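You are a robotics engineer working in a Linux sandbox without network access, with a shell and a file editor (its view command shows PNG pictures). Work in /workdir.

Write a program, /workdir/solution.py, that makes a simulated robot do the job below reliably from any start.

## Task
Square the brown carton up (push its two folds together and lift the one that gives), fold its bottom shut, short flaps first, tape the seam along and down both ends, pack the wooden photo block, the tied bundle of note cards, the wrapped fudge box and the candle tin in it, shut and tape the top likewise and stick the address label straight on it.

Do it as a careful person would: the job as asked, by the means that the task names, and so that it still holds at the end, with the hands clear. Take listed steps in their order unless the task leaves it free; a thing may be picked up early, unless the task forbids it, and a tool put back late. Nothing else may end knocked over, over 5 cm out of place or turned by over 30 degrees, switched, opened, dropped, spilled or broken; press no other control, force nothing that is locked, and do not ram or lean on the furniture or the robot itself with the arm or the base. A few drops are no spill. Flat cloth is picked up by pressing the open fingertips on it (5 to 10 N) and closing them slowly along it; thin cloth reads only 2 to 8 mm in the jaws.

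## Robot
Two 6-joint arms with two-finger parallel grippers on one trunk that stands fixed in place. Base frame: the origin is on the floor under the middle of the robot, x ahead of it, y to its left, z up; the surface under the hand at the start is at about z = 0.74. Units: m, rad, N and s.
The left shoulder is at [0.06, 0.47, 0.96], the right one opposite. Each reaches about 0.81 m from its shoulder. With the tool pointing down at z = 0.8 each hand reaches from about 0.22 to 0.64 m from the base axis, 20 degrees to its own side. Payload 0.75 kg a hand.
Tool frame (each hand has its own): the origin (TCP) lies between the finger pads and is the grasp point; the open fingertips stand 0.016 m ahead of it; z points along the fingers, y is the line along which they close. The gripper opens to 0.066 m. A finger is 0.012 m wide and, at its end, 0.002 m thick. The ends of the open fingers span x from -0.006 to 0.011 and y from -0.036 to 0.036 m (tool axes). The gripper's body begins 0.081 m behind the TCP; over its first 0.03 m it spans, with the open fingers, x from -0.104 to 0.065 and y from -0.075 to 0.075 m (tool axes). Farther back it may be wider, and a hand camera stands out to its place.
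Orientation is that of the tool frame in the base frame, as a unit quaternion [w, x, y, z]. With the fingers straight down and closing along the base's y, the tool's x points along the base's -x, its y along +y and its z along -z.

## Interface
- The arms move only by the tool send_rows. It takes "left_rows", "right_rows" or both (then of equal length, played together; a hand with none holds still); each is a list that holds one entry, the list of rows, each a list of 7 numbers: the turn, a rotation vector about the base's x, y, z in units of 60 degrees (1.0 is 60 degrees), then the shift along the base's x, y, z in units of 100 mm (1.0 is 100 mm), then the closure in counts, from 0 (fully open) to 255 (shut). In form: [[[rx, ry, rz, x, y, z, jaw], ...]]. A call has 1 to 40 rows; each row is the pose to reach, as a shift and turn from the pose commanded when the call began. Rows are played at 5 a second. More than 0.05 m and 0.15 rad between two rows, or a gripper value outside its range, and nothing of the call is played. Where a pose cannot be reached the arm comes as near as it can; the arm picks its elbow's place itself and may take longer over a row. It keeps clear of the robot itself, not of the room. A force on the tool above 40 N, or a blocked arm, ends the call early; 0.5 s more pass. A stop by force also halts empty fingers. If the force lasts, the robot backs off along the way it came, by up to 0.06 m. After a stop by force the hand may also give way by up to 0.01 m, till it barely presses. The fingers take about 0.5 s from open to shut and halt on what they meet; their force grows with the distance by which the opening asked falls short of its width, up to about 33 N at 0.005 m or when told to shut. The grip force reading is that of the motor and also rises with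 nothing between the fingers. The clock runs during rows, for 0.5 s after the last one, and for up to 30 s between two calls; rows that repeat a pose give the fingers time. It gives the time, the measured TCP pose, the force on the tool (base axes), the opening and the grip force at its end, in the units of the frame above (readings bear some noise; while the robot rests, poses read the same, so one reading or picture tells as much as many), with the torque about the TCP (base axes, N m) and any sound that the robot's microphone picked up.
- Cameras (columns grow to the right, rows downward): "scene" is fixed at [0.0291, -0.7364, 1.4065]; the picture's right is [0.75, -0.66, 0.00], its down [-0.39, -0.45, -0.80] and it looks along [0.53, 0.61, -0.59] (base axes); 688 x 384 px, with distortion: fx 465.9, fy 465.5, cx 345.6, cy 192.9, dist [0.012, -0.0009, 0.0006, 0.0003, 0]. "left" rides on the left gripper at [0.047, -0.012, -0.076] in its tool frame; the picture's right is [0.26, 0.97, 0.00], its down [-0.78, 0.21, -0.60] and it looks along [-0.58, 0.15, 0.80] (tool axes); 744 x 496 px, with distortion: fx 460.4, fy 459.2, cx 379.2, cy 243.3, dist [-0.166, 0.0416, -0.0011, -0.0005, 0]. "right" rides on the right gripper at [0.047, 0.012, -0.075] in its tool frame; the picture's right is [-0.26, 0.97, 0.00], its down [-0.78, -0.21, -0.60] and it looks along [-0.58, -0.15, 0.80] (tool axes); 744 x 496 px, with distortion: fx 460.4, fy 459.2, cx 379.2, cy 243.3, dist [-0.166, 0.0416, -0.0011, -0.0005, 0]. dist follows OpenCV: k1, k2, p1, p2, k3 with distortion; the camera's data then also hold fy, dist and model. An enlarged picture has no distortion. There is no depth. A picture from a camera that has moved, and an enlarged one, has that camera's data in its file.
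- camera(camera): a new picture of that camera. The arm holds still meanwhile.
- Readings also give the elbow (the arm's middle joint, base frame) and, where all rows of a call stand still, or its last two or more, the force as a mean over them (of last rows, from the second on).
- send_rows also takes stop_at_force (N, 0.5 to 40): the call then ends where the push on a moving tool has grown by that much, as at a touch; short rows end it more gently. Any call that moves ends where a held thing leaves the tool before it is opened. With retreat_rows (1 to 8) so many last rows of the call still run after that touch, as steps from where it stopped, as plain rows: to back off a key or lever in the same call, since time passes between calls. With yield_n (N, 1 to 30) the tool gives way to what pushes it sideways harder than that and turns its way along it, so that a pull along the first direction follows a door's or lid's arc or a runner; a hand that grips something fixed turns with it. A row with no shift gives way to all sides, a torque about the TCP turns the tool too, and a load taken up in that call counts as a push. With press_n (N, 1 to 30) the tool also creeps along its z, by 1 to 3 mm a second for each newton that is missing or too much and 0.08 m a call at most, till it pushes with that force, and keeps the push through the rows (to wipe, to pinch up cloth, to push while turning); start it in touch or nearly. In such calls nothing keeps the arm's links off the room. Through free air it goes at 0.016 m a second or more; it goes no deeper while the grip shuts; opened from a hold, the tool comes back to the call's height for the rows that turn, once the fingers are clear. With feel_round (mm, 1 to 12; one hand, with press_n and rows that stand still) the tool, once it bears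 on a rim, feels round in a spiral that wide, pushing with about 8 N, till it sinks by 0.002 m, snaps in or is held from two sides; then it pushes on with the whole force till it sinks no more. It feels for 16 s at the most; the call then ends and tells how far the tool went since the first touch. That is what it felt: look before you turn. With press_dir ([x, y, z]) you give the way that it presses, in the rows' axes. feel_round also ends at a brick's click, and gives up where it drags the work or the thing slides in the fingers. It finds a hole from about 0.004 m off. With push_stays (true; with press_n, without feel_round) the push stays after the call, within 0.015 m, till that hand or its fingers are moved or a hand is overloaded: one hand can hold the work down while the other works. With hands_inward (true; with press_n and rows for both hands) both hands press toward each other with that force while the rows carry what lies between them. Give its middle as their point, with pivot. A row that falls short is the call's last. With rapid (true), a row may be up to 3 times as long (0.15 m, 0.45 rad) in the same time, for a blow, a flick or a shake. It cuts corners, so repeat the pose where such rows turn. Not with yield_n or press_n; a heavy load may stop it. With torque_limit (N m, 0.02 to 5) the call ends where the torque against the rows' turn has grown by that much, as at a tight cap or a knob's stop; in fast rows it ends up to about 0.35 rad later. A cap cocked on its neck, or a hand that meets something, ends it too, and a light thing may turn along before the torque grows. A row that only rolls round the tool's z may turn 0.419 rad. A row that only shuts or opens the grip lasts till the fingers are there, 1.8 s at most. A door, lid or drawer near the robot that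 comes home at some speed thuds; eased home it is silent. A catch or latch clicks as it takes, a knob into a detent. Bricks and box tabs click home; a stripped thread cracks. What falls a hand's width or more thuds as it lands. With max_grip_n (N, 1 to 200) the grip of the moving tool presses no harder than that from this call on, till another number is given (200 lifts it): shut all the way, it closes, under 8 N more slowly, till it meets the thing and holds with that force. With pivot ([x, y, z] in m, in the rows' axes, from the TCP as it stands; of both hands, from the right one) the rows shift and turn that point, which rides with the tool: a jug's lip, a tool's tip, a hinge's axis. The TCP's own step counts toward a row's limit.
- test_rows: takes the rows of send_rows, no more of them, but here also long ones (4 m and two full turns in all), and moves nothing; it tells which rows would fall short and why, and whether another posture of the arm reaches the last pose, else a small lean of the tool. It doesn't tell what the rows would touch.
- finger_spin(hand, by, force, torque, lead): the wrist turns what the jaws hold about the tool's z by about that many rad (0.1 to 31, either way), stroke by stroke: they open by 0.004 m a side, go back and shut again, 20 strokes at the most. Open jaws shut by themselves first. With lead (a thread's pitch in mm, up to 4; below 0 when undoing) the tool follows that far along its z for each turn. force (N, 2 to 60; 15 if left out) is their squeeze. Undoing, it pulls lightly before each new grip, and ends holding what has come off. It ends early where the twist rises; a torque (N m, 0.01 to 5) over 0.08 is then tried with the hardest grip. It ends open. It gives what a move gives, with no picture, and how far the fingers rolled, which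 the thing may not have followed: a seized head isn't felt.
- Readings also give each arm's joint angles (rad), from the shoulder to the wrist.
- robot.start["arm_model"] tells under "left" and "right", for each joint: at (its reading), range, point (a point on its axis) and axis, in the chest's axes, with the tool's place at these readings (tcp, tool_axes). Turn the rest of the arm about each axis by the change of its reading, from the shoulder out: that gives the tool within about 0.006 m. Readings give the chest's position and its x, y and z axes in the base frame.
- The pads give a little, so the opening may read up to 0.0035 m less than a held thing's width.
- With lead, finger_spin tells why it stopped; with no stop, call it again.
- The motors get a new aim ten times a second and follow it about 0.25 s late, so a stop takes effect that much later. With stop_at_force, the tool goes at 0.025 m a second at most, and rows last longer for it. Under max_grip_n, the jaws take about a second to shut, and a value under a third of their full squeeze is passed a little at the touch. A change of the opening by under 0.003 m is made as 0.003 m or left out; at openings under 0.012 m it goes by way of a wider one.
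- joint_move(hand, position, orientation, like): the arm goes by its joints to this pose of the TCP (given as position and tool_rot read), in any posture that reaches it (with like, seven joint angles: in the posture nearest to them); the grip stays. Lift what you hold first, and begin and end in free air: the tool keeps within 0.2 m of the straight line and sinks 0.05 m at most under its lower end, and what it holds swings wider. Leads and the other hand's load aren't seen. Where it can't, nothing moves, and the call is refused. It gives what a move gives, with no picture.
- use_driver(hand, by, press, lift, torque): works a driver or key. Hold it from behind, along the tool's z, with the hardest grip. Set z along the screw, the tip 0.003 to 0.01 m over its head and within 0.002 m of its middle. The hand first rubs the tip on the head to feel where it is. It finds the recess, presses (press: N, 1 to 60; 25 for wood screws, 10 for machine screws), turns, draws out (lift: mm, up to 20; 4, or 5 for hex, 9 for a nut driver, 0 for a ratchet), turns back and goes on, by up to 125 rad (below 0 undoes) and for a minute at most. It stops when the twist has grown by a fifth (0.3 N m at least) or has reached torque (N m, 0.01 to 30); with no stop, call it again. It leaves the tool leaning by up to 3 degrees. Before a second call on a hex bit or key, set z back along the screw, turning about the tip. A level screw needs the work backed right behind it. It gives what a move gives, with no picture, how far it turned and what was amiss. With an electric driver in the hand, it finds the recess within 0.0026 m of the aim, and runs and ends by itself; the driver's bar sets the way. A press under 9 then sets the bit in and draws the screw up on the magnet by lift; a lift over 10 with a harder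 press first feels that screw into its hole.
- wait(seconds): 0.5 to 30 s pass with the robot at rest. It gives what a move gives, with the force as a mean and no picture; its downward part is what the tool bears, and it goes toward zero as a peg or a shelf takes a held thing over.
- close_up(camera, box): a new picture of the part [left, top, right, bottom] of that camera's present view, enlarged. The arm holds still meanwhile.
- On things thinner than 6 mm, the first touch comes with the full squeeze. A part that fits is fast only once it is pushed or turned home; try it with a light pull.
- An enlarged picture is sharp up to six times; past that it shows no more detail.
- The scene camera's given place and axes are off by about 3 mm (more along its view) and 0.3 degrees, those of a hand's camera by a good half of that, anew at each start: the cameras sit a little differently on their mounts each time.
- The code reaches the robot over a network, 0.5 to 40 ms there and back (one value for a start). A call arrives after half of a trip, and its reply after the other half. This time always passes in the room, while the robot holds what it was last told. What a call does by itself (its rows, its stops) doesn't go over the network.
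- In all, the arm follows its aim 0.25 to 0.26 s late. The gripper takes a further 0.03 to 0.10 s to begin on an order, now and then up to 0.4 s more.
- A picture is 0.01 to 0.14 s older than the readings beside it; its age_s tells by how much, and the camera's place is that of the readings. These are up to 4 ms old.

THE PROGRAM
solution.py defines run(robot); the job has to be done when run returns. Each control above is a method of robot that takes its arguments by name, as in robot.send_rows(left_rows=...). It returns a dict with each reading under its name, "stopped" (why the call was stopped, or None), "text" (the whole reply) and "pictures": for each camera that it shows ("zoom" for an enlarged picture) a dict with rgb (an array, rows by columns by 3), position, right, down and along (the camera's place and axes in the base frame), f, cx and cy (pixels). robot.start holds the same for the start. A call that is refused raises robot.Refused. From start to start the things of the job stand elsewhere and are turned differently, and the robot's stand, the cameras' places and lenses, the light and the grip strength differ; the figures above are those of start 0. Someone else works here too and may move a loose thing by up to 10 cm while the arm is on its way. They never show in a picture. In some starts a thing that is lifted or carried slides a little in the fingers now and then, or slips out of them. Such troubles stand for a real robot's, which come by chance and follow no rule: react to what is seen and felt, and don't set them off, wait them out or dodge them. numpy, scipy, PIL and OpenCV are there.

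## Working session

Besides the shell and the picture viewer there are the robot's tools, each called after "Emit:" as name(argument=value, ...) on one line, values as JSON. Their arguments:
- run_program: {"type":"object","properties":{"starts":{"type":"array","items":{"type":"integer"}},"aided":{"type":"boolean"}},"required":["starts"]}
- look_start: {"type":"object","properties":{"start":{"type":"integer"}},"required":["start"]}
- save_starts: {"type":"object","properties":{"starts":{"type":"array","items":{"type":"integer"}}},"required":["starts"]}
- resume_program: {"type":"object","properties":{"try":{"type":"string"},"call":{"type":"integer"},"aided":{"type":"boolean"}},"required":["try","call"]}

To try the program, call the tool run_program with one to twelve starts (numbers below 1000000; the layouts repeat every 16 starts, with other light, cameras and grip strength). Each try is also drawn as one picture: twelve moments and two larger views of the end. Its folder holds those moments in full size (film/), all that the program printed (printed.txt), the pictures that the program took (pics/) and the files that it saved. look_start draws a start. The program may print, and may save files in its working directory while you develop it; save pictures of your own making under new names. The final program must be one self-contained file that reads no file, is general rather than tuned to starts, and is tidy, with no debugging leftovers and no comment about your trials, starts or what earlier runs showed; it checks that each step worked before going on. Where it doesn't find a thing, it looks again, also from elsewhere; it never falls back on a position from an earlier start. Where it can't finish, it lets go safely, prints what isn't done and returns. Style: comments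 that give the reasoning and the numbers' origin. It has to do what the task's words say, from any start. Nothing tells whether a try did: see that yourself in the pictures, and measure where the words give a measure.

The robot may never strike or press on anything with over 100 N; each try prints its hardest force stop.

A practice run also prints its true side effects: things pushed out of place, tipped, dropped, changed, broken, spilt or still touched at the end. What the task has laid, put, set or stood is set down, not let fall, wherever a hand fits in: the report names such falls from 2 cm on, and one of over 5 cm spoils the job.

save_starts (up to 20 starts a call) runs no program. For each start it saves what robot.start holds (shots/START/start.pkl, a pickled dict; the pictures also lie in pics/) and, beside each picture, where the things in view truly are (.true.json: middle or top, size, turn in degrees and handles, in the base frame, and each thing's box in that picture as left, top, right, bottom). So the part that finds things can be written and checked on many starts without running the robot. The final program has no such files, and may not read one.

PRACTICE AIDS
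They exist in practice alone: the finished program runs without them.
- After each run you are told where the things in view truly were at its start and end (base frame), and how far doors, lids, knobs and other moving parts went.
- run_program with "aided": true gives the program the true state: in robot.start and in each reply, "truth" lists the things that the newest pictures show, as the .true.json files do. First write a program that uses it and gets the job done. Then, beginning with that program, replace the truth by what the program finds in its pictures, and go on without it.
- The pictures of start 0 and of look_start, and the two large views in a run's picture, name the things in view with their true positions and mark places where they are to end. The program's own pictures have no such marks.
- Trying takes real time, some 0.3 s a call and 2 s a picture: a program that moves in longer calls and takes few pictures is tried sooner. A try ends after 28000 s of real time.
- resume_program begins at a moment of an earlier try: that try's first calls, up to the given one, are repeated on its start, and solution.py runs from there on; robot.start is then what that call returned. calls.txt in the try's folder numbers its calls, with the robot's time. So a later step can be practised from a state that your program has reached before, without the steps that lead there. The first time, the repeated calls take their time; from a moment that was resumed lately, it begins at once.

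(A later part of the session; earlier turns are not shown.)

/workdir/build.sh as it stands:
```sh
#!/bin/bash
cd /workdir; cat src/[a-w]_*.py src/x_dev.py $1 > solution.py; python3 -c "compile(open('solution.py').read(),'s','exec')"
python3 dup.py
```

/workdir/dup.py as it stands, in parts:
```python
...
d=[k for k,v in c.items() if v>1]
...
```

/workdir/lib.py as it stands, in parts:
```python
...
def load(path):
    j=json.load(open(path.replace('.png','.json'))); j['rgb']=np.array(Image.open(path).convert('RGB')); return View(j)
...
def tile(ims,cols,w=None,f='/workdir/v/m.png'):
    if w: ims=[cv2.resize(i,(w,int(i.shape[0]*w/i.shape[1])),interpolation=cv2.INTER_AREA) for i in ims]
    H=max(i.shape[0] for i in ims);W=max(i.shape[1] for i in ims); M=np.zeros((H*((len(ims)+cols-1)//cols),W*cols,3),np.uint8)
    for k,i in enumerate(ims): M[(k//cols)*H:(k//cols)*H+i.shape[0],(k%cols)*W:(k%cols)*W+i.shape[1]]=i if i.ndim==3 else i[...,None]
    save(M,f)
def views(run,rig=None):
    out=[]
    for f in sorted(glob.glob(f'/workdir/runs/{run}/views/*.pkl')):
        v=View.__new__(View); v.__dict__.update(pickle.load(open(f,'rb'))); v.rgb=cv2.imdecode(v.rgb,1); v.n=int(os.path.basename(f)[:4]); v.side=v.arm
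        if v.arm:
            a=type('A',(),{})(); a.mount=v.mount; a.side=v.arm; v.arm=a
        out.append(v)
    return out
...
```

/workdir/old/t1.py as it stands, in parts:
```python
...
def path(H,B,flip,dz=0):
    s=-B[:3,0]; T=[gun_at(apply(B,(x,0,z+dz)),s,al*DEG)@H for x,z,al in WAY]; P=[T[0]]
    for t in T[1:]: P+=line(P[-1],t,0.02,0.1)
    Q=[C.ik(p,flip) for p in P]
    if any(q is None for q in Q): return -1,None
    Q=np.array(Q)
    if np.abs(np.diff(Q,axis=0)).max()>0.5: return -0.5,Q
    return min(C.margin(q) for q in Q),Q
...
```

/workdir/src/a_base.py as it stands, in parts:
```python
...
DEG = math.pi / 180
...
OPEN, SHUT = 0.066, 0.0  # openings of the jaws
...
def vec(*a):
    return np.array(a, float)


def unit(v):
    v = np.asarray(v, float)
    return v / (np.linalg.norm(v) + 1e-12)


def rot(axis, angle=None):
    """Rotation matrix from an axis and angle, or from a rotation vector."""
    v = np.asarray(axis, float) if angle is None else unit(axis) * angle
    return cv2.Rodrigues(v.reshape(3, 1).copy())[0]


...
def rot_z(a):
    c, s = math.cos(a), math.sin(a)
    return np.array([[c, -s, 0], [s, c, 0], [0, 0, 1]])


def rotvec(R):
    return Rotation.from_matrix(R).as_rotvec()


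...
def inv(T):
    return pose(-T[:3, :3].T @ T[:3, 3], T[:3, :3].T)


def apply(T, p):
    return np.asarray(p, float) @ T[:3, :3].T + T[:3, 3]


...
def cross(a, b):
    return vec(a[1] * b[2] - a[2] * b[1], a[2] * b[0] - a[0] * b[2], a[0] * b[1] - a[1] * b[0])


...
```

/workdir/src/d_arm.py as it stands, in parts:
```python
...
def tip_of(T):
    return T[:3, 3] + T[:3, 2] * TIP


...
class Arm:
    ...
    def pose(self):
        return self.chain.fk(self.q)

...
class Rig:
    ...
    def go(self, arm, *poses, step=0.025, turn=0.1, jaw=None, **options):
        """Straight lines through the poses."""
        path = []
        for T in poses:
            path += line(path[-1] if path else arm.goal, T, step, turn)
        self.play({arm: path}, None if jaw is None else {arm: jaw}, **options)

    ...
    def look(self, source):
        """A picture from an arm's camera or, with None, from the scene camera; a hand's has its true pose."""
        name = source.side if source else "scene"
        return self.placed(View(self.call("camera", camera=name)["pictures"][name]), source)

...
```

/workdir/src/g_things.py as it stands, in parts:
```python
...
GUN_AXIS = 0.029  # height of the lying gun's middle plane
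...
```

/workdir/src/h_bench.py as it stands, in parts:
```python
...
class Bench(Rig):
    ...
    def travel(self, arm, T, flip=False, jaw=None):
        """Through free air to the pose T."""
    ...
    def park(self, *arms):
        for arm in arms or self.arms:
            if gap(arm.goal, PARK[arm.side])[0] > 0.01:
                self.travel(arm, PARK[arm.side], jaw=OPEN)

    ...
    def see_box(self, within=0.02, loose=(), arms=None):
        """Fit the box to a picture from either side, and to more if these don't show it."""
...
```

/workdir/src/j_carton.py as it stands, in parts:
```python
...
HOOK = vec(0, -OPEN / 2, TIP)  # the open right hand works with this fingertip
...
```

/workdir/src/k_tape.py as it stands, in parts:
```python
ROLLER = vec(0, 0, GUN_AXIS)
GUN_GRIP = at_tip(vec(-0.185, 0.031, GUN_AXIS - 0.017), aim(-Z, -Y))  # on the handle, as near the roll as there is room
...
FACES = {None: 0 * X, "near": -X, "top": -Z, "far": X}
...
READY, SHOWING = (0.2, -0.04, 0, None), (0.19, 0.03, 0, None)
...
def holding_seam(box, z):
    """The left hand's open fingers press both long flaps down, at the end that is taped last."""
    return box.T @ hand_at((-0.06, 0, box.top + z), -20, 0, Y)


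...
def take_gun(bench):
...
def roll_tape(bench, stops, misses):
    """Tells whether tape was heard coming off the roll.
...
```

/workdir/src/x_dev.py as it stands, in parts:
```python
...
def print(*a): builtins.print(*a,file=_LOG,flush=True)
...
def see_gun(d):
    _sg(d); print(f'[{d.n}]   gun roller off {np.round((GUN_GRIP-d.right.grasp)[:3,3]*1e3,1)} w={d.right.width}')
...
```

```bash
cd /workdir && sed -n '/mark 3 /,$p' runs/090_start46/out.txt | cut -c1-200; cat lg.py; python3 lg.py 090_start46 100 120 l | cut -c1-200
```

```text
== mark 3 call 80 t 180
[82]   saw candle tin [0.409 0.218 0.   ] sup 0.89 col 0.87 err [-0.2 -2.5] 83.0 @confirm<pick_up<move_ware
[85]   left holds candle tin w=0.0505
[99]   saw note cards [ 0.446  0.091 84.841] sup 0.90 col 0.85 err [ 1.4 -1. ] -0.2 @confirm<pick_up<move_ware
[104]   left holds note cards w=0.0514
[105] ! ['stopped in row 3 (left hand): the held thing left the tool; the commanded pose is now the measured one'] @ pick_up<move_ware
[105] RETRY: a move ended early: stopped in row 3 (left hand): the held thing left the tool; the commanded pose is now the measured one
[110]   saw note cards [ 0.444  0.093 84.833] sup 0.86 col 0.85 err [-1.   0.5] -0.2 @find<seek<find_fallen
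[113]   saw note cards [ 0.445  0.092 84.712] sup 0.90 col 0.84 err [ 0.5 -0.6] -0.3 @confirm<pick_up<move_ware
[119] RETRY: the fingers miss the note cards
[122]   saw note cards [ 0.446  0.093 84.616] sup 0.90 col 0.86 err [ 0.7 -0.3] -0.4 @confirm<pick_up<move_ware
[128] RETRY: the fingers miss the note cards
[131]   saw note cards [ 0.446  0.093 84.635] sup 0.90 col 0.85 err [ 1.  -0.3] -0.4 @confirm<pick_up<move_ware
[137] FAILED Failed('the fingers miss the note cards') ['clear_table:1632', 'attempt:1444', 'move_aside:1625', 'move_ware:1592', 'pick_up:1556']
# print the log of a run: lg.py run from to [l|r] [x y yaw]
from lib import *
run=sys.argv[1] if sys.argv[1]!='-' else last(); a,b=int(sys.argv[2]),int(sys.argv[3]); sides=sys.argv[4] if len(sys.argv)>4 else 'lr'
B=np.eye(4) if len(sys.argv)<8 else on_table(float(sys.argv[5]),float(sys.argv[6]),float(sys.argv[7])*DEG)
for n,name,w,kw,arms,tr in pickle.load(open(f'runs/{run}/log.pkl','rb')):
    if a<=n<=b:
        print(n,name[:4],w.split('<')[0],*[f"| {s} {np.round(apply(inv(B),tip_of(P))*1e3).astype(int)} lag {np.round((P-G)[:3,3]@B[:3,:3]*1e3).astype(int)} r{gap(P,G)[1]/DEG:.1f} F{np.round(F@B[:3,:3]).astype(int)} w{wd*1e3:.0f}" for s,(P,G,F,wd) in zip('lr',arms) if s in sides])
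100 send pick_up | l [447  91 781] lag [0 0 3] r0.2 F[-5  5  1] w66
101 send settle | l [448  90 777] lag [ 1 -1 -1] r0.3 F[-5  4  1] w66
102 send settle | l [446  91 775] lag [ 0  1 -3] r0.1 F[ 4 -6 -2] w66
103 send pick_up | l [446  92 747] lag [ 0  1 -1] r0.2 F[ 0 -1  1] w66
104 send pick_up | l [446  92 746] lag [ 0  1 -2] r0.2 F[ 1 -2  6] w51
105 send pick_up | l [447  92 777] lag [ 0  1 -1] r0.3 F[-1  1 -2] w40
106 send empty_hands | l [448  91 780] lag [ 2 -1  3] r0.3 F[ 2 -2 -3] w60
107 send view | l [ 395   88 1001] lag [ 8 -4  0] r9.8 F[ 3 -6  0] w60
108 send view | l [ 391   87 1012] lag [ 4 -5 11] r1.6 F[ 2 -6  0] w60
109 send view | l [ 391   87 1013] lag [ 4 -5 11] r1.6 F[ 2 -3 -1] w66
110 came view | l [ 391   87 1013] lag [ 4 -5 11] r1.6 F[ 2 -3 -1] w66
111 send pick_up | l [403  95 865] lag [ 3 -3 17] r9.5 F[-5  5  0] w66
112 send pick_up | l [403  93 861] lag [ 4 -4 13] r1.5 F[-4  5  0] w66
113 came pick_up | l [403  93 861] lag [ 4 -4 13] r1.5 F[-4  5  0] w66
114 send pick_up | l [451  87 791] lag [ 5 -6 13] r1.6 F[-5  6  1] w66
115 send settle | l [450  87 786] lag [ 4 -5  8] r1.5 F[ 1 -2  2] w66
116 send settle | l [447  93 779] lag [1 0 1] r0.3 F[ 1 -1  1] w66
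117 send pick_up | l [447  93 754] lag [1 0 6] r0.5 F[ 0 -1  2] w66
118 send pick_up | l [447  93 754] lag [1 1 6] r0.5 F[ 1 -1  2] w66
119 send pick_up | l [451  93 805] lag [5 0 7] r0.7 F[ 0 -1 -2] w66
120 send pick_up | l [405  93 860] lag [ 4 -3 12] r1.2 F[ 4 -6  0] w66
```

```bash
cd /workdir && sed -n '/mark 3 /,$p' runs/090_start35/out.txt | cut -c1-200 | head -32; grep -E "saw flat|NOT flat" runs/090_start35/out.txt | cut -c1-150 | head -2;  python3 lg.py 090_start35 132 144 r | cut -c1-200
```

```text
== mark 3 call 81 t 184
[83]   saw candle tin [0.425 0.081 0.   ] sup 0.89 col 0.87 err [ 0.7 -0.9] -16.0 @confirm<pick_up<move_ware
[87]   left holds candle tin w=0.051
[101]   saw fudge box [  0.324   0.067 -83.351] sup 0.90 col 0.64 err [-0.3  0.1] 0.6 @confirm<pick_up<move_ware
[106]   left holds fudge box w=0.0496
[116]   saw photo block [  0.363  -0.024 -12.838] sup 0.72 col 0.53 err [3.  4.4] 2.2 @confirm<pick_up<move_ware
[121]   left holds photo block w=0.0537
[134]   saw note cards [  0.473  -0.039 -47.965] sup 0.92 col 0.63 err [-2.5 -0.4] 0.0 @confirm<pick_up<move_ware
[137]   right holds note cards w=0.0527
[143] RETRY: the note cards comes down on something
[156]   saw note cards [  0.474  -0.037 -49.395] sup 0.87 col 0.78 err [-0.8 -0.7] 0.6 @confirm<pick_up<move_ware
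[161]   right holds note cards w=0.0529
[173] spy  [  0.288  -0.248 -85.   ] lw=2
   clear_table done, cpu 6
== mark 4 call 173 t 321
[176]   NOT flat carton [  0.335  -0.317 -84.777] sup 0.55 col 0.56 @confirm<see_flat<drag_flat
[176]   NOT flat carton [  0.335  -0.317 -84.744] sup 0.54 col 0.56 @find<confirm<see_flat
[178]   saw flat carton [  0.336  -0.317 -84.391] sup 0.53 col 0.61 @find<seek<confirm
[178] RETRY: the flat carton keeps moving
[180]   NOT flat carton [  0.335  -0.317 -84.618] sup 0.53 col 0.54 @confirm<see_flat<drag_flat
[180]   NOT flat carton [  0.335  -0.318 -84.438] sup 0.53 col 0.54 @find<confirm<see_flat
[182]   saw flat carton [  0.336  -0.318 -84.079] sup 0.53 col 0.62 @find<seek<confirm
[182] RETRY: the flat carton keeps moving
[184]   NOT flat carton [  0.335  -0.317 -84.728] sup 0.54 col 0.53 @confirm<see_flat<drag_flat
[184]   NOT flat carton [  0.283  -0.299 -45.382] sup 0.11 col 0.49 @find<confirm<see_flat
[186]   saw flat carton [  0.336  -0.318 -84.045] sup 0.55 col 0.62 @find<seek<confirm
[186] RETRY: the flat carton keeps moving
[188]   NOT flat carton [  0.334  -0.316 -84.688] sup 0.55 col 0.54 @confirm<see_flat<drag_flat
[188]   NOT flat carton [  0.331  -0.279 -84.361] sup 0.40 col 0.55 @find<confirm<see_flat
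[190]   saw flat carton [  0.336  -0.319 -83.856] sup 0.53 col 0.61 @find<seek<confirm
[190] RETRY: the flat carton keeps moving
[192]   NOT flat carton [  0.335  -0.317 -84.836] sup 0.55 col 0.54 @confirm<see_flat<drag_flat
[55]   saw flat carton [  0.336  -0.316 -84.891] sup 0.65 col 0.79 @find<find_things<survey
[176]   NOT flat carton [  0.335  -0.317 -84.777] sup 0.55 col 0.56 @confirm<see_flat<drag_flat
132 send park | r [ 266 -579 1045] lag [-4  1  1] r0.4 F[0 1 0] w66
133 send pick_up | r [401 -81 820] lag [-4  2 -1] r0.3 F[-3 -5  0] w66
134 came pick_up | r [401 -81 820] lag [-4  2 -1] r0.3 F[-3 -5  0] w66
135 send pick_up | r [472 -40 778] lag [-1  0  0] r0.2 F[-5 -4  1] w66
136 send pick_up | r [473 -38 751] lag [1 1 3] r0.3 F[-2 -5  2] w66
137 send pick_up | r [474 -38 751] lag [1 1 2] r0.4 F[-3 -4  3] w53
138 send pick_up | r [474 -39 778] lag [1 0 0] r0.3 F[ 2  3 -4] w52
139 send move_ware | r [484  36 789] lag [-2  0  1] r0.1 F[-9 -7  0] w52
140 send move_ware | r [484  36 777] lag [-1  0 -1] r0.3 F[-5 -5  1] w52
141 send put_down | r [485  36 770] lag [-1  0  0] r0.1 F[-3 -3  0] w52
142 send put_down | r [487  39 767] lag [0 3 8] r0.8 F[-4 -3  6] w52
143 send put_down | r [487  36 785] lag [ 1  0 -3] r0.4 F[ 6  6 -4] w52
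144 send empty_hands | r [468  17 793] lag [-2  0 -6] r0.3 F[ 7  8 -2] w52
```

```bash
cd /workdir && cat > /tmp/v.py <<'EOF'
import sys; sys.path.insert(0,'/workdir')
from lib import *
vs=views('090_start35'); vs=[v for v in vs if 170<v.n<190][:4]
print([(v.n,v.where) for v in vs])
tile([v.rgb for v in vs],4,420)
EOF
python3 /tmp/v.py
```

```text
[(173, 'spy<steps'), (176, 'view<see_flat<drag_flat'), (178, 'view<seek<confirm'), (180, 'view<see_flat<drag_flat')]
```

View /workdir/v/m.png

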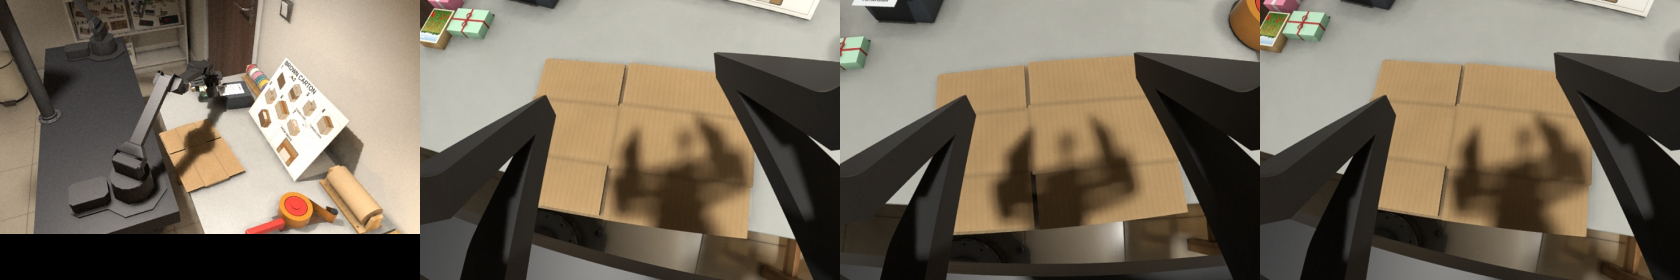

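```bash
cd /workdir && sed -n '/mark 4 /,$p' runs/090_start34/out.txt | cut -c1-200 | head -8; cat tw.py; python3 lg.py 090_start34 152 181 | cut -c1-200
```

```text
== mark 4 call 134 t 255
[138]   saw flat carton [  0.497  -0.164 -76.804] sup 0.51 col 0.81 @confirm<see_flat<drag_flat
[145]   saw flat carton [  0.424  -0.101 -91.17 ] sup 0.52 col 0.82 @confirm<see_flat<drag_flat
[183]   NOT box [ 0.472 -0.087] [-88.  99.   3.   3.  -8.   0.] sup 0.37 err [ -9.7 -82.1] 26.2 | lw=37 @find<see_box<open_carton
[185]   NOT box [ 0.473 -0.092] [-87.  96.  -0.   4.  -8.   2.] sup 0.34 err [ -9.5 -86.9] 26.6 | lw=37 @find<see_box<open_carton
[187]   NOT box [ 0.472 -0.092] [-88.  96.   0.   3.  -4.   4.] sup 0.34 err [ -9.6 -87. ] 26.1 | lw=37 @find<see_box<open_carton
[187] RETRY: the box can't be made out
[189]   NOT flat carton [  0.426  -0.101 -90.897] sup 0.25 col 0.03 @confirm<see_flat<drag_flat
# roller pose and goal in the box while taping: tw.py run k [from to]
from lib import *
run=sys.argv[1]; d=mark(run,int(sys.argv[2])); B=shifted(d.box.T,d.box.top*Z); a,b=int(sys.argv[3]),int(sys.argv[4])
for n,name,w,kw,arms,tr in pickle.load(open(f'runs/{run}/log.pkl','rb')):
    if w.startswith('roll_tape') and name=='send_rows' and a<=n<=b:
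        P,G,F,wd=arms[1]; r=lambda T:np.round(apply(inv(B)@T@inv(GUN_GRIP),ROLLER)*1e3).astype(int)
        print(n,r(P),r(G),'F',np.round(F@B[:3,:3]).astype(int),f'w{wd*1e3:.1f}')
152 send feel | l [407  79 743] lag [-1 -2  2] r0.7 F[-2  2  3] w0 | r [ 399 -253  751] lag [-2 -1  3] r0.4 F[-4 -3 14] w66
153 send lift_fold | l [407  79 743] lag [-1 -2  2] r0.7 F[-2  2  1] w0 | r [ 400 -254  764] lag [-2 -2 -2] r0.5 F[ 3  1 -4] w66
154 send lift_fold | l [408  79 743] lag [ 0 -2  2] r0.7 F[-2  2  3] w0 | r [ 400 -253  757] lag [-1 -2 -2] r0.5 F[1 0 2] w66
155 send settle | l [408  79 743] lag [ 0 -2  2] r0.7 F[-2  2  1] w0 | r [ 400 -251  758] lag [-1  0 -1] r0.1 F[-4 -1  2] w66
156 send settle | l [408  79 743] lag [ 0 -2  2] r0.7 F[-2  2  2] w0 | r [ 401 -250  758] lag [-1  1  0] r0.3 F[-4 -2  2] w66
157 send lift_fold | l [410  71 742] lag [2 0 1] r0.4 F[-3  3  2] w0 | r [ 402 -237  758] lag [0 0 0] r0.2 F[-4 -2  3] w66
158 send lift_fold | l [408  69 741] lag [ 0 -2  1] r0.7 F[-3 26  4] w0 | r [ 402 -235  758] lag [0 2 0] r0.6 F[ -5 -24   3] w66
159 send lift_fold | l [407  68 742] lag [-1 -3  1] r0.8 F[-4 26  3] w0 | r [ 402 -234  776] lag [ 1  2 -1] r0.6 F[  0 -21  -2] w66
160 send lift_fold | l [407  68 742] lag [-1 -3  1] r0.6 F[ 0 15  3] w0 | r [ 400 -230  797] lag [-2  1 -4] r0.4 F[  0 -13  -3] w66
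161 send lift_fold | l [406  68 741] lag [-2 -3  0] r0.5 F[-2  9  2] w0 | r [ 402 -215  830] lag [ 0 -1 -2] r0.3 F[-1 -8 -1] w66
162 send lift_fold | l [406  69 740] lag [-2 -3 -1] r0.4 F[-3  5  5] w0 | r [ 405 -184  864] lag [ 2 -5 -2] r0.6 F[-2 -5 -1] w66
163 send change_stance | l [416  75 833] lag [ 0  7 -7] r0.9 F[ 3  0 -3] w0 | r [ 417 -210  861] lag [ 1 -5 -3] r0.7 F[ 1 -3  1] w66
164 send change_stance | l [419  66 932] lag [ 2  4 -3] r0.6 F[ 4  0 -2] w0 | r [ 429 -218  962] lag [ 2 -4 -3] r0.7 F[ 0 -3  1] w66
165 send change_stance | l [416  51 932] lag [ 0  1 -3] r0.6 F[ 4 -1 -3] w0 | r [ 449 -210  933] lag [ 0 -1 -2] r0.3 F[1 0 2] w66
166 send change_stance | l [385  39 916] lag [ 0  1 -2] r0.4 F[ 3 -2 -4] w0 | r [ 479 -189  919] lag [0 0 1] r0.3 F[-5 -2  2] w66
167 send open_carton | l [386  37 912] lag [1 1 2] r0.3 F[-3  2  3] w0 | r [ 479 -187  912] lag [0 0 2] r0.4 F[-6 -1  2] w66
168 send open_carton | l [387  34 904] lag [2 0 2] r0.5 F[-2  3  2] w0 | r [ 479 -185  904] lag [0 0 2] r0.3 F[-4 -1  3] w66
169 send open_carton | l [386  32 895] lag [0 0 1] r0.4 F[-1  2  3] w0 | r [ 478 -183  896] lag [0 0 2] r0.3 F[-4  0  2] w66
170 send open_carton | l [388  30 887] lag [2 1 1] r0.4 F[-2  3  2] w0 | r [ 477 -180  888] lag [-1  1  1] r0.3 F[-5 -2  2] w66
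171 send open_carton | l [388  28 879] lag [1 0 1] r0.4 F[-3  3  3] w0 | r [ 476 -179  879] lag [0 0 1] r0.2 F[-6 -1  2] w66
172 send change_stance | l [398  -6 879] lag [1 1 1] r0.4 F[-3  3  1] w0 | r [ 467 -145  876] lag [-1 -1 -2] r0.2 F[ 4  0 -2] w66
173 wait overbend | l [398  -7 879] lag [1 0 1] r0.3 F[-2  3  2] w0 | r [ 466 -144  876] lag [-1  0 -2] r0.2 F[ 2  0 -1] w66
174 send change_stance | l [376  62 875] lag [-2  0 -3] r0.5 F[ 2 -2 -5] w0 | r [ 487 -213  879] lag [1 0 1] r0.5 F[-6  0  2] w66
175 send overbend | l [ 380   63 1027] lag [ 2  1 -1] r0.5 F[ 0  0 -3] w0 | r [ 485 -213 1027] lag [-1  0 -1] r0.3 F[ 0  0 -3] w66
176 send view | l [ 380   62 1028] lag [2 1 0] r0.4 F[ 1 -1 -4] w0 | r [ 464 -215 1117] lag [0 0 0] r0.3 F[-1  0 -3] w66
177 send view | l [ 381   62 1031] lag [2 0 3] r0.6 F[ 1 -1 -3] w0 | r [ 390 -237 1055] lag [ 68 -51 -66] r91.5 F[4 3 2] w66
178 send view | l [ 381   62 1031] lag [2 1 3] r0.7 F[ 0  0 -2] w0 | r [ 322 -181 1127] lag [ 0 -1  1] r0.1 F[2 3 1] w66
179 came view | l [ 381   62 1031] lag [2 1 3] r0.7 F[ 0  0 -2] w0 | r [ 322 -181 1127] lag [ 0 -1  1] r0.1 F[2 3 1] w66
180 send view | l [300  79 980] lag [ -41   34 -132] r76.7 F[ 1  0 -4] w0 | r [ 321 -180 1126] lag [-2  0  0] r0.3 F[2 1 1] w66
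181 send view | l [ 348   45 1120] lag [0 1 0] r0.3 F[ 0  1 -3] w0 | r [ 321 -180 1126] lag [-2  0  0] r0.2 F[1 1 1] w66
```

```bash
cd /workdir && sed -n '/mark 8 /,$p' runs/090_start47/out.txt | cut -c1-200 | head -8; python3 lg.py 090_start47 352 369 | cut -c1-200
```

```text
== mark 8 call 333 t 826
[348]   saw box [ 0.388 -0.081] [-87.  90.  90.  90.  90.  90.] sup 0.83 err [-2.  -0.9] 0.6 | bb=90 fb=90 lb=90 lw=90 rb=90 @find<see_box<slide_box
[371]   NOT box [ 0.343 -0.084] [-86.  92.  -6.   0. -28.  11.] sup 0.35 err [-113.4   -7.2] 1.9 | bb=90 fb=90 lb=90 lw=90 rb=90 @find<see_box<turn_over
[373]   NOT box [ 0.321 -0.083] [-86.  89.  -5.   5. -10.  -6.] sup 0.34 err [-134.9   -6.4] 2.1 | bb=90 fb=90 lb=90 lw=90 rb=90 @find<see_box<turn_over
[375]   NOT box [ 0.32 -0.07] [-86.  88.   6.  -6. -12.  -6.] sup 0.32 err [-136.2    6.7] 1.9 | bb=90 fb=90 lb=90 lw=90 rb=90 @find<see_box<turn_over
[375] FAILED Failed("the box can't be made out") ['turn_over:2092', 'see_box:1403']
352 send clamp | l [384  40 895] lag [2 0 0] r0.4 F[-2  2  2] w66 | r [ 345 -246  923] lag [-48  17 -17] r27.5 F[-4 -1  1] w66
353 send clamp | l [384  40 895] lag [ 2 -1  0] r0.3 F[-2  2  3] w66 | r [ 397 -263  944] lag [ 1 -1  0] r0.3 F[-4  0  2] w66
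354 send clamp | l [384  40 895] lag [ 2 -1  0] r0.3 F[-2  1  2] w66 | r [ 394 -201  895] lag [0 2 0] r0.3 F[-3 -1  2] w66
355 send clamp | l [383  41 845] lag [0 1 0] r0.2 F[-3  2  3] w66 | r [ 393 -201  845] lag [0 1 0] r0.1 F[-4 -1  3] w66
356 send clamp | l [383  28 844] lag [ 0  1 -1] r0.3 F[-4  3  2] w66 | r [ 393 -188  845] lag [1 0 0] r0.3 F[-4 -2  3] w66
357 send clamp | l [382  23 845] lag [-1  0  0] r0.1 F[-5 14  4] w66 | r [ 393 -184  844] lag [ 0  0 -1] r0.1 F[ -2 -12   2] w66
358 send turn_over | l [381  23 881] lag [-2  0 -4] r0.6 F[ 2  6 -5] w66 | r [ 392 -184  885] lag [-1  1  0] r0.3 F[ 4 -8 -4] w66
359 send turn_over | l [381  22 882] lag [-2  0 -3] r0.5 F[-5 10  2] w66 | r [ 391 -183  884] lag [-1  2 -1] r0.5 F[-2 -8  3] w66
360 send turn_over | l [383  22 882] lag [ 0  0 -3] r0.3 F[ 4  5 -5] w66 | r [ 391 -182  884] lag [-1  2 -1] r0.5 F[ 5 -6 -5] w66
361 send turn_over | l [388  22 830] lag [ 4 -1  9] r1.9 F[-4 13 10] w66 | r [ 395 -183  826] lag [3 1 6] r1.6 F[ -3 -10   8] w66
362 send turn_over | l [386  22 814] lag [ 2 -1 10] r1.7 F[-7 16 11] w66 | r [ 395 -184  810] lag [2 1 6] r1.3 F[ -5 -12   8] w66
363 send unclamp | l [382  24 807] lag [-1 -1  3] r0.6 F[ 0 -1  2] w66 | r [ 393 -184  805] lag [1 2 1] r0.6 F[-1  0  3] w66
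364 send unclamp | l [381  41 801] lag [-1  0 -3] r0.2 F[ 2 -3 -5] w66 | r [ 392 -202  802] lag [-2  1 -2] r0.1 F[2 1 0] w66
365 send unclamp | l [382  42 861] lag [ 0  1 -3] r0.4 F[ 3 -3 -3] w66 | r [ 392 -203  863] lag [-2 -1 -1] r0.4 F[ 3  1 -3] w66
366 send view | l [382  42 860] lag [-1  2 -4] r0.5 F[ 4 -2 -4] w66 | r [ 396 -262  911] lag [ 0  0 -2] r0.1 F[ 4  0 -3] w66
367 send view | l [382  43 860] lag [ 0  2 -4] r0.5 F[ 1 -1 -3] w66 | r [ 295 -180 1059] lag [-1  0  1] r0.4 F[2 3 0] w66
368 came view | l [382  43 860] lag [ 0  2 -4] r0.5 F[ 1 -1 -3] w66 | r [ 295 -180 1059] lag [-1  0  1] r0.4 F[2 3 0] w66
369 send view | l [381 101 879] lag [ 1  1 -3] r0.3 F[ 3 -2 -3] w66 | r [ 294 -179 1059] lag [-1  0  1] r0.3 F[2 3 2] w66
```

```bash
cd /workdir && cat film.py; ls runs/090_start34/film runs/090_start47/film; cat bl.py
```

```text
import sys,glob
from lib import *
run=sys.argv[1] if len(sys.argv)>1 and '_' in sys.argv[1] else last()
fs=sorted(glob.glob(f'runs/{run}/film/*.png')); idx=[int(a) for a in sys.argv[1:] if a.isdigit()] or range(len(fs))
ims=[]
for i in idx:
    im=np.array(Image.open(fs[i]).convert('RGB')); h,w=im.shape[:2]; im=np.ascontiguousarray(im[int(h*.2):int(h*.95),int(w*.3):int(w*.8)]); cv2.putText(im,os.path.basename(fs[i])[:-4],(3,14),0,0.5,(255,255,0)); ims.append(im)
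tile(ims,4,400)
runs/090_start34/film:
00_0s.png
01_29s.png
02_54s.png
03_77s.png
04_103s.png
05_139s.png
06_172s.png
07_217s.png
08_255s.png
09_310s.png
10_370s.png
11_468s.png

runs/090_start47/film:
00_0s.png
01_48s.png
02_77s.png
03_131s.png
04_174s.png
05_258s.png
06_309s.png
07_425s.png
08_541s.png
09_712s.png
10_826s.png
11_952s.png
# box truth per call, with the tips in the true box's axes: bl.py run from to
from lib import *
run=sys.argv[1] if sys.argv[1]!='-' else last(); a,b=int(sys.argv[2]),int(sys.argv[3])
for n,name,w,kw,arms,tr in pickle.load(open(f'runs/{run}/log.pkl','rb')):
    T={t['name']:t for t in tr or []}
    if a<=n<=b and 'brown carton inside' in T and name=='send_rows':
        t=T['brown carton inside']; y=t['yaw']*DEG
        if math.cos(y+60*DEG)<0: y+=math.pi
        B=on_table(*t['top'][:2],y)
        fl=' '.join(''.join(w[0] for w in k[13:].replace(' flap','').split())+f"={t['now']:.0f}" for k,t in sorted(T.items()) if 'now' in t and 'carton' in k and abs(t['now'])>1.5 and k[13:] not in('back wall','right wall'))
        print(n,w.split('<')[0][:8],np.round(B[:2,3]*1e3).astype(int),f'{y/DEG:.0f}',fl,*[f"| {np.round(apply(inv(B),tip_of(P))*1e3).astype(int)} lag {np.round((P-G)[:3,3]@B[:3,:3]*1e3).astype(int)}" for (P,G,F,wd) in arms])
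```

```bash
cd /workdir && cat > tr.py <<'EOF'
# truth of named carton parts per call: tr.py run from to
from lib import *
run=sys.argv[1]; a,b=int(sys.argv[2]),int(sys.argv[3]); names=sys.argv[4:] or ['brown carton','brown carton back wall']
for n,name,w,kw,arms,tr in pickle.load(open(f'runs/{run}/log.pkl','rb')):
    T={t['name']:t for t in tr or []}
    if a<=n<=b and T:
        print(n,w.split('<')[0][:10],*[f"| {k[13:] or k} {np.round(np.array(T[k].get('centre',T[k].get('top')))*1e3).astype(int)} {T[k].get('yaw','')} {T[k].get('now','')}" for k in names if k in T])
EOF
python3 tr.py 090_start47 356 365 "brown carton" "brown carton back wall" "brown carton left wall"; python3 tr.py 090_start34 157 175 "brown carton" "brown carton left wall" "brown carton right wall"
```

```text
356 clamp | brown carton [318 -83 859] -88.0  | back wall [462 -78 859]  90.2 | left wall [386  21 859]  89.8
357 clamp | brown carton [319 -83 859] -87.0  | back wall [463 -77 859]  90.2 | left wall [387  22 859]  89.8
358 turn_over | brown carton [319 -83 898] -87.0  | back wall [462 -76 896]  90.2 | left wall [386  22 894]  89.8
359 turn_over | brown carton [374 -80 813] -88.0  | back wall [375 -80 957]  90.2 | left wall [370  22 885]  89.8
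360 turn_over | brown carton [460 -76 904] -87.0  | left wall [413  24 846]  89.8
361 turn_over | brown carton [463 -77 887] -88.0  | back wall [382 -81 768]  90.2 | left wall [418  23 828]  89.8
362 turn_over | brown carton [450 -78 892] -88.0  | back wall [387 -81 762]  90.2 | left wall [414  23 827]  89.8
363 unclamp | brown carton [371 -81 886] -87.0  | back wall [373 -81 743]  90.2 | left wall [367  21 814]  89.8
364 unclamp | brown carton [367 -80 885] -86.0  | back wall [367 -80 742]  90.2 | left wall [360  21 813]  89.8
365 unclamp | brown carton [367 -80 885] -86.0  | back wall [367 -80 742]  90.2 | left wall [360  21 813]  89.8
157 lift_fold | brown carton [429 -33 742] -91.0  | left wall [429  -3 748]  2.0 | right wall [ 426 -203  744]  2.0
158 lift_fold | brown carton [429 -32 742] -91.0  | left wall [430  -2 748]  2.1 | right wall [ 426 -202  744]  2.1
159 lift_fold | brown carton [429 -32 742] -91.0  | left wall [429  -1 757]  9.3 | right wall [ 426 -202  753]  9.3
160 lift_fold | brown carton [428 -33 742] -91.0  | left wall [429   1 767]  17.9 | right wall [ 424 -200  763]  17.9
161 lift_fold | brown carton [428 -34 742] -91.0  | left wall [429   9 784]  33.3 | right wall [ 425 -193  781]  33.3
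162 lift_fold | brown carton [429 -34 742] -91.0  | left wall [430  24 801]  52.4 | right wall [ 428 -179  798]  52.4
163 change_sta | brown carton [438 -20 797] -91.0  | left wall [442  14 868]  49.0 | right wall [ 438 -177  799]  49.0
164 change_sta | brown carton [394 -28 870] -116.0  | left wall [477   6 902]  62.4 | right wall [ 388 -176  881]  62.4
165 change_sta | brown carton [409  13 859] -112.0  | left wall [470  39 859]  38.6 | right wall [ 393 -148  859]  38.6
166 change_sta | brown carton [411  17 859] -109.0  | left wall [470  46 859]  37.8 | right wall [ 401 -145  859]  37.8
167 open_carto | brown carton [411  17 859] -109.0  | left wall [470  46 859]  37.8 | right wall [ 401 -145  859]  37.8
168 open_carto | brown carton [411  17 859] -109.0  | left wall [470  46 859]  37.8 | right wall [ 401 -145  859]  37.8
169 open_carto | brown carton [411  17 859] -109.0  | left wall [470  46 859]  37.8 | right wall [ 401 -145  859]  37.8
170 open_carto | brown carton [411  17 859] -109.0  | left wall [470  46 859]  37.8 | right wall [ 401 -145  859]  37.8
171 open_carto | brown carton [411  17 859] -109.0  | left wall [470  46 859]  37.8 | right wall [ 401 -145  859]  37.8
172 change_sta | brown carton [417  24 859] -114.0  | left wall [476  47 859]  36.7 | right wall [ 391 -137  859]  36.7
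173 overbend | brown carton [417  24 859] -114.0  | left wall [477  47 859]  36.7 | right wall [ 391 -137  859]  36.7
174 change_sta | brown carton [417  24 859] -114.0  | left wall [477  47 859]  36.6 | right wall [ 391 -137  859]  36.6
175 overbend | brown carton [417  24 859] -114.0  | left wall [477  47 859]  36.6 | right wall [ 391 -137  859]  36.6
```

```bash
cd /workdir && cat > sq.py <<'EOF'
# carton vs hands while squaring
from lib import *
for run in sys.argv[1:]:
    print(run); L=pickle.load(open(f'runs/{run}/log.pkl','rb')); last_lf=[r[0] for r in L if r[2].startswith('lift_fold')][-1]
    for n,name,w,kw,arms,tr in L:
        T={t['name'][13:]:t for t in tr or [] if t['name'].startswith('brown carton')}
        if last_lf<=n<=last_lf+12 and name=='send_rows' and not w.startswith('view') and T:
            c=lambda k:np.array(T[k]['centre'])
            try:
                if 'left wall' in T and 'right wall' in T: m=(c('left wall')+c('right wall'))/2; u=c('left wall')-m
                else: m=(c('')+c('back wall'))/2; u=c('left wall')-m if 'left wall' in T else m-c('right wall')
                v=c('')-m if '' in T else m-c('back wall')
            except KeyError: print(n,'?'); continue
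            ang=[T[k]['now'] for k in('left wall','right wall') if k in T][0]
            ax=unit(cross(u,v)); l=tip_of(arms[0][0]); r=apply(arms[1][0],HOOK); d=unit(u+v); e=cross(ax,d)
            rel=lambda p,f:np.round(np.array([(p-f)@d,(p-f)@e,(p-f)@ax])*1e3).astype(int)
            print(n,w.split('<')[0][:9],f'ang {ang:.0f} roll {math.asin(abs(ax[2]))/DEG:.0f} z {m[2]*1e3-740:.0f} L',rel(l,m+u+v),'R',rel(r,m-u-v),'lag',round((arms[0][0]-arms[0][1])[:3,3]@d*1e3),round((arms[1][0]-arms[1][1])[:3,3]@d*1e3))
EOF
python3 sq.py 090_start34 090_start36 090_start43 090_start47 090_start40 | grep -v overbend | awk '/open_cart/{if(k++%3) next} {print}'
```

```text
090_start34
162 lift_fold ang 52 roll 0 z 60 L [ 2  3 24] R [ 6 -1 24] lag -2 -3
163 change_st ang 49 roll 3 z 94 L [ 0  0 24] R [ 5 -1 23] lag 7 -5
164 change_st ang 62 roll 67 z 152 L [-1 -2 55] R [ 4 -4 31] lag 4 -4
165 change_st ang 39 roll 90 z 119 L [-59  26  73] R [ 5  0 74] lag 1 0
166 change_st ang 38 roll 90 z 119 L [-77  56  57] R [ 15 -21  60] lag 1 0
167 open_cart ang 38 roll 90 z 119 L [-79  54  53] R [ 17 -21  52] lag 1 0
170 open_cart ang 38 roll 90 z 119 L [-86  52  28] R [ 24 -18  28] lag 1 1
172 change_st ang 37 roll 90 z 119 L [-131   42   20] R [ 56 -19  17] lag 1 -1
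174 change_st ang 37 roll 90 z 119 L [-67  74  16] R [ -8 -48  20] lag 0 0
090_start36
160 lift_fold ang 55 roll 0 z 61 L [-1  2 19] R [ 1  3 17] lag -1 -3
161 change_st ang 53 roll 1 z 96 L [-4  1 20] R [-1  2 16] lag 6 -4
162 change_st ang 65 roll 23 z 183 L [-4 -1 29] R [-1  1 16] lag 3 -3
163 change_st ang 81 roll 84 z 167 L [-3 -4 32] R [-2 -3 18] lag 4 -3
164 change_st ang 90 roll 85 z 151 L [-4 -3 30] R [-1 -3 19] lag 2 -4
166 open_cart ang 94 roll 86 z 136 L [-4 -3 31] R [-2 -3 18] lag 2 -3
169 open_cart ang 102 roll 90 z 119 L [-4 -3 22] R [-3 -2 18] lag 0 -3
170 change_st ang 132 roll 90 z 119 L [-4 -2 22] R [-3 -2 18] lag 1 -3
172 change_st ang 95 roll 90 z 119 L [21 -3 18] R [-30  -2  20] lag 1 0
090_start43
160 lift_fold ang 53 roll 0 z 60 L [ 4  2 19] R [ 4 -1 19] lag -1 -5
161 change_st ang 50 roll 2 z 96 L [ 2  0 18] R [ 6 -1 19] lag 6 -5
162 change_st ang 62 roll 43 z 166 L [-1 -1 51] R [ 3 -3 20] lag 4 -4
163 change_st ang 76 roll 83 z 157 L [-3  0 52] R [ 1  1 21] lag 5 -5
164 change_st ang 86 roll 82 z 141 L [-4 -1 52] R [ 2  0 22] lag 2 -8
167 open_cart ang 94 roll 85 z 126 L [-4 -1 51] R [ 0  0 22] lag -4 -10
168 change_st ang 129 roll 90 z 119 L [-3 -2 51] R [-1 -1 31] lag -3 -11
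170 change_st ang 89 roll 90 z 119 L [55  4 35] R [ 13 -24  36] lag 0 1
090_start47
181 lift_fold ang 53 roll 0 z 60 L [ 0  3 23] R [ 3  1 22] lag -2 -4
182 change_st ang 51 roll 1 z 96 L [-2  1 24] R [ 3  0 22] lag 6 -4
183 change_st ang 62 roll 23 z 182 L [-3  1 38] R [ 2  1 21] lag 5 -3
184 change_st ang 80 roll 84 z 166 L [-3  2 34] R [ 2  0 20] lag 4 -3
185 change_st ang 88 roll 85 z 149 L [ 0  3 34] R [ 1  1 20] lag 3 -4
188 open_cart ang 95 roll 85 z 126 L [-2  3 35] R [ 3  1 19] lag 2 -4
191 change_st ang 130 roll 90 z 119 L [-2  2 19] R [ 2  1 20] lag 2 -6
193 change_st ang 93 roll 90 z 119 L [24  1 17] R [-25   1  19] lag 1 -1
090_start40
142 lift_fold ang 54 roll 0 z 60 L [ 4  0 16] R [ 2  0 16] lag 0 -5
143 change_st ang 50 roll 2 z 94 L [ 2  0 15] R [ 3 -1 15] lag 7 -5
144 change_st ang 62 roll 21 z 183 L [ 2 -2 16] R [ 2 -3 16] lag 5 -4
145 change_st ang 79 roll 85 z 172 L [ 3 -5 20] R [ 2 -5 21] lag 5 -5
146 change_st ang 90 roll 87 z 155 L [ 2 -5 19] R [ 1 -6 22] lag 1 -4
147 open_cart ang 91 roll 88 z 150 L [ 1 -5 19] R [ 1 -5 21] lag 1 -5
150 open_cart ang 99 roll 89 z 124 L [ 1 -4 19] R [ 1 -5 22] lag -1 -4
152 change_st ang 131 roll 90 z 119 L [ 1 -4 20] R [ 0 -5 19] lag 3 -5
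154 change_st ang 94 roll 90 z 119 L [29 -5 16] R [-25  -4  19] lag 2 0
```

```bash
cd /workdir && cat gl.py; sed -n '/mark 7 /,$p' runs/090_start37/out.txt | cut -c1-200 | head -8; python3 gl.py 090_start37 236 253 | cut -c1-220
```

```text
# gun truth in the hand and roller in the box: gl.py run from to
from lib import *
run=sys.argv[1] if sys.argv[1]!='-' else last(); a,b=int(sys.argv[2]),int(sys.argv[3])
B=None
for n,name,w,kw,arms,tr in pickle.load(open(f'runs/{run}/log.pkl','rb')):
    T={t['name']:t for t in tr or []}
    if 'brown carton inside' in T:
        t=T['brown carton inside']; y=t['yaw']*DEG
        if math.cos(y+50*DEG)<0: y+=math.pi
        B=pose(t['top'],rot_z(y))
    if a<=n<=b and 'red tape gun' in T:
        g=T['red tape gun']; P,Gl,F,wd=arms[1]; G=P@inv(GUN_GRIP)
        c=apply(inv(G),g['centre'])-(-0.1455,0.0475,GUN_AXIS); h=apply(inv(G),g['handles'][0])-(-0.2388,0.031,GUN_AXIS)
        u=inv(B)[:3,:3]@G[:3,0]
        print(n,w.split('<')[0][:9],'c',np.round(c*1e3).astype(int),'h',np.round(h*1e3).astype(int),'tilt',g['tilt'],'| roller',np.round(apply(inv(B)@G,ROLLER)*1e3).astype(int),'goal',np.round(apply(inv(B)@Gl@inv(GUN_GRIP),ROLLER)*1e3).astype(int),f'sl {math.degrees(math.atan2(-u[0],-u[2])):.0f}','box',np.round(B[:2,3]*1e3).astype(int),f'{place_of(B)[2]/DEG:.0f}')
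== mark 7 call 217 t 535
[221]   saw tape gun [ 0.62  -0.533  2.51 ] sup 0.92 col 2.61 err [-6.5 -8.3] -1.5 @confirm<take_gun<tape_once
[228]   right holds tape gun w=0.0224
[236]   saw box [ 0.37  -0.082] [-49.  90.  87.  90.  53.  53.] sup 0.92 err [ 1.1 -1.3] -0.4 | bb=52 fb=52 lb=88 lw=90 rb=88 @find<see_box<lay_tape
[242]   gun roller off [ 1.7 -3.1 -8.9] w=0.0218
[253] RETRY: the tape doesn't take on the box's end
[265]   saw tape gun [ 0.626 -0.53   2.976] sup 0.94 col 2.61 err [-5.4 -5.5] -1.0 @confirm<take_gun<tape_once
[272]   right holds tape gun w=0.0224
236 view c [10  1 -2] h [9 1 4] tilt 93 | roller [202   1 -34] goal [202  -1 -32] sl 0 box [369 -81] -49
237 see_gun c [ 9  2 -3] h [10  2  3] tilt 93 | roller [189  -1  34] goal [192  -1  38] sl 1 box [369 -81] -49
238 view c [10  2 -2] h [10  2  4] tilt 93 | roller [190  -1  36] goal [192  -1  38] sl 0 box [369 -81] -49
239 view c [10  2 -2] h [10  2  4] tilt 93 | roller [190  -1  36] goal [192  -1  38] sl 0 box [369 -81] -49
240 view c [10  2 -2] h [9 1 4] tilt 93 | roller [190   0  37] goal [192  -1  38] sl 0 box [369 -81] -49
241 view c [10  2 -2] h [9 1 4] tilt 93 | roller [190   0  37] goal [192  -1  38] sl 0 box [369 -81] -49
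242 see_gun c [10  2 -2] h [9 1 4] tilt 93 | roller [205 -12 -33] goal [205 -10 -31] sl 0 box [369 -81] -49
243 lay_tape c [10  1 -3] h [10  0  4] tilt 93 | roller [204 -13 -36] goal [205 -10 -31] sl 0 box [369 -81] -49
244 lay_tape c [10  1 -3] h [10  0  4] tilt 93 | roller [204 -14 -36] goal [205 -10 -31] sl 0 box [369 -81] -49
245 lay_tape c [10  1 -2] h [9 0 4] tilt 93 | roller [202 -14 -36] goal [203 -10 -31] sl 0 box [370 -82] -49
246 roll_tape c [ 9  1 -2] h [10  1  3] tilt 93 | roller [144 -11 -50] goal [144 -10 -47] sl 25 box [370 -82] -49
247 roll_tape c [ 9  5 -1] h [10 -2  4] tilt 93 | roller [107 -12 -48] goal [119 -10 -47] sl 27 box [370 -82] -49
248 roll_tape c [ 7  8 -1] h [11 -5  5] tilt 93 | roller [ 98 -12 -47] goal [109 -10 -47] sl 27 box [370 -82] -49
249 roll_tape c [ 7 11 -2] h [13 -8  5] tilt 93 | roller [ 88 -12 -25] goal [100 -10 -22] sl 27 box [370 -82] -49
250 roll_tape c [ 7 11 -2] h [12 -8  5] tilt 93 | roller [ 87 -11   4] goal [100 -10   6] sl 27 box [370 -82] -49
251 roll_tape c [14  3 -3] h [14  1  4] tilt 94 | roller [154 -12   2] goal [154 -10   6] sl 25 box [370 -82] -49
252 roll_tape c [14  1 -3] h [14  0  5] tilt 94 | roller [203 -12 -35] goal [203 -10 -31] sl 0 box [370 -82] -49
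253 lay_tape c [15  2 -3] h [14  0  5] tilt 94 | roller [203 -12 -35] goal [203 -10 -31] sl 0 box [370 -82] -49
```

```bash
cd /workdir && cat > nw.py <<'EOF'
# near-wall passes: true roller in the true box
from lib import *
import re
def true_gun(g,P):
    G=P@inv(GUN_GRIP); C,H=vec(-0.1455,0.0475,GUN_AXIS),vec(-0.2388,0.031,GUN_AXIS)
    c,h=apply(inv(G),g['centre']),apply(inv(G),g['handles'][0]); a,b=unit(C-H),unit(c-h)
    R=rot(cross(a,b)); return G@pose(c-R@C,R),rotvec(R)/DEG
if __name__=='__main__':
  for run in sys.argv[1:]:
    L=pickle.load(open(f'runs/{run}/log.pkl','rb')); txt=open(f'runs/{run}/out.txt').read(); rips={int(n) for n in re.findall(r'\[(\d+)\] ! \[.heard[^\n]*rip',txt)}
    B=None; k=0; prev=''
    for n,name,w,kw,arms,tr in L:
        T={t['name']:t for t in tr or []}
        if 'brown carton inside' in T:
            t=T['brown carton inside']; y=t['yaw']*DEG
            if math.cos(y+50*DEG)<0: y+=math.pi
            B=pose((*t['top'][:2],0.909 if t['top'][2]>0.85 else 0.84),rot_z(y))
        if w.startswith(('see_box','view')): k=0
        if w.startswith('roll_tape'):
            k+=1
            if k==3 and 'red tape gun' in T:
                P,Gl,F,wd=arms[1]; G,r=true_gun(T['red tape gun'],P); G=inv(B)@G
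                print(run[4:],n,'roller',np.round(apply(G,ROLLER)*1e3).astype(int),'axis',np.round(G[:3,2][::2]/DEG,1),'sl',round(math.degrees(math.atan2(-G[0,0],-G[2,0]))),'turn',np.round(r[1:],1),f'w{wd*1e3:.1f}','F',np.round(F@B[:3,:3]).astype(int),'RIP' if rips&set(range(n-2,n+3)) else 'later' if rips&set(range(n,n+8)) else '--')
EOF
python3 nw.py $(ls runs | grep -E "^090")
```

```text
start36 261 roller [119  -1 -73] axis [ 0.2 -2.2] sl 20 turn [2.6 6.5] w23.0 F [ 8  4 -7] RIP
start36 336 roller [123  -1 -75] axis [ 0.4 -0.4] sl 20 turn [1.  7.4] w23.4 F [ 8  4 -7] RIP
start36 421 roller [123   1 -77] axis [ 0.3 -1. ] sl 19 turn [1.2 7.7] w23.4 F [ 8  4 -7] RIP
start36 836 roller [122  -3 -74] axis [-0.3  0.1] sl 19 turn [0.2 7.9] w23.4 F [ 6  4 -7] RIP
start37 248 roller [119  -1 -80] axis [-0.5 -3.2] sl 18 turn [3.8 8.4] w23.5 F [ 6  5 -7] --
start37 292 roller [119   0 -80] axis [-0.2 -3.2] sl 18 turn [3.9 8.5] w23.5 F [ 7  5 -7] --
start37 336 roller [120  -2 -80] axis [-1.4 -3.3] sl 18 turn [3.8 9.1] w23.8 F [ 8  5 -6] --
start37 380 roller [119  -4 -81] axis [-1.6 -6.3] sl 17 turn [7.1 9.3] w23.8 F [ 7  4 -8] --
start37 422 roller [121  -2 -80] axis [-0.9 -3.3] sl 18 turn [4.  9.2] w23.8 F [ 6  3 -8] --
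start38 284 roller [120  -1 -72] axis [ 0.  -3.1] sl 21 turn [3.7 5.7] w22.8 F [ 8  4 -7] RIP
start38 735 roller [123  -1 -76] axis [ 0.2 -2.1] sl 20 turn [2.6 7. ] w23.2 F [ 7  4 -8] RIP
start39 261 roller [121  -1 -72] axis [-0.5 -0.3] sl 23 turn [0.5 3.8] w22.5 F [ 9  5 -7] RIP
start39 355 roller [124   2 -73] axis [-0.7 -1. ] sl 22 turn [1.4 4.5] w22.5 F [ 8  3 -7] RIP
start39 450 roller [124   1 -78] axis [-1.4 -0.8] sl 22 turn [0.9 5.1] w22.7 F [ 9  4 -6] RIP
start39 873 roller [119  -4 -72] axis [-0.4  0.4] sl 23 turn [-0.   3.5] w22.2 F [ 8  4 -7] RIP
start40 242 roller [123  -2 -75] axis [-0.1 -0.3] sl 21 turn [0.5 5.4] w22.7 F [ 9  4 -6] RIP
start40 669 roller [124  -5 -78] axis [ 0.4 -0. ] sl 20 turn [0.5 6. ] w22.8 F [ 8  5 -8] RIP
start43 290 roller [119  -1 -73] axis [ 0.2 -0.2] sl 23 turn [0.5 3. ] w22.1 F [ 8  4 -7] RIP
start43 700 roller [122  -3 -75] axis [-0.2  1.2] sl 21 turn [-1.1  5.1] w22.7 F [ 7  5 -8] RIP
start45 266 roller [122  -3 -72] axis [-0.8  0.2] sl 22 turn [0.  3.9] w22.1 F [ 8  4 -7] RIP
start45 727 roller [123  -3 -76] axis [-0.7 -0.3] sl 21 turn [0.7 5.2] w22.4 F [ 8  3 -8] RIP
start47 283 roller [118   0 -72] axis [ 0.  -0.7] sl 22 turn [0.9 4.5] w22.5 F [ 8  5 -7] RIP
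```

```bash
cd /workdir && cat > ex/e50.py <<'EOF'
RESUME=[('090_start37',7)]
def main(d,L,R):
    box=d.box; d.park(L); take_gun(d); d.see_box(arms=[L]); see_gun(d)
    d.travel(L, holding_seam(box, 0.07), jaw=OPEN); L.push=-14*Z; d.go(L, holding_seam(box, 0.002), step=0.006)
    for sl in VAR:
        misses=dict.fromkeys(FACES,0.0)
        stops=[(0.14,-0.055,sl,None)]+[(0.1155,z,sl,'near') for z in(-0.055,-0.055,-0.03,-0.002)]
        d.look(L); r=roll_tape(d,stops,misses); print(d.n,'slant',sl,'rip',r,misses['near'])
        if r: break
        roll_tape(d,[(0.15,-0.002,sl,None),READY],misses)
VAR=[35,25,12]
EOF
./build.sh ex/e50.py
```

```text
(no output)
```

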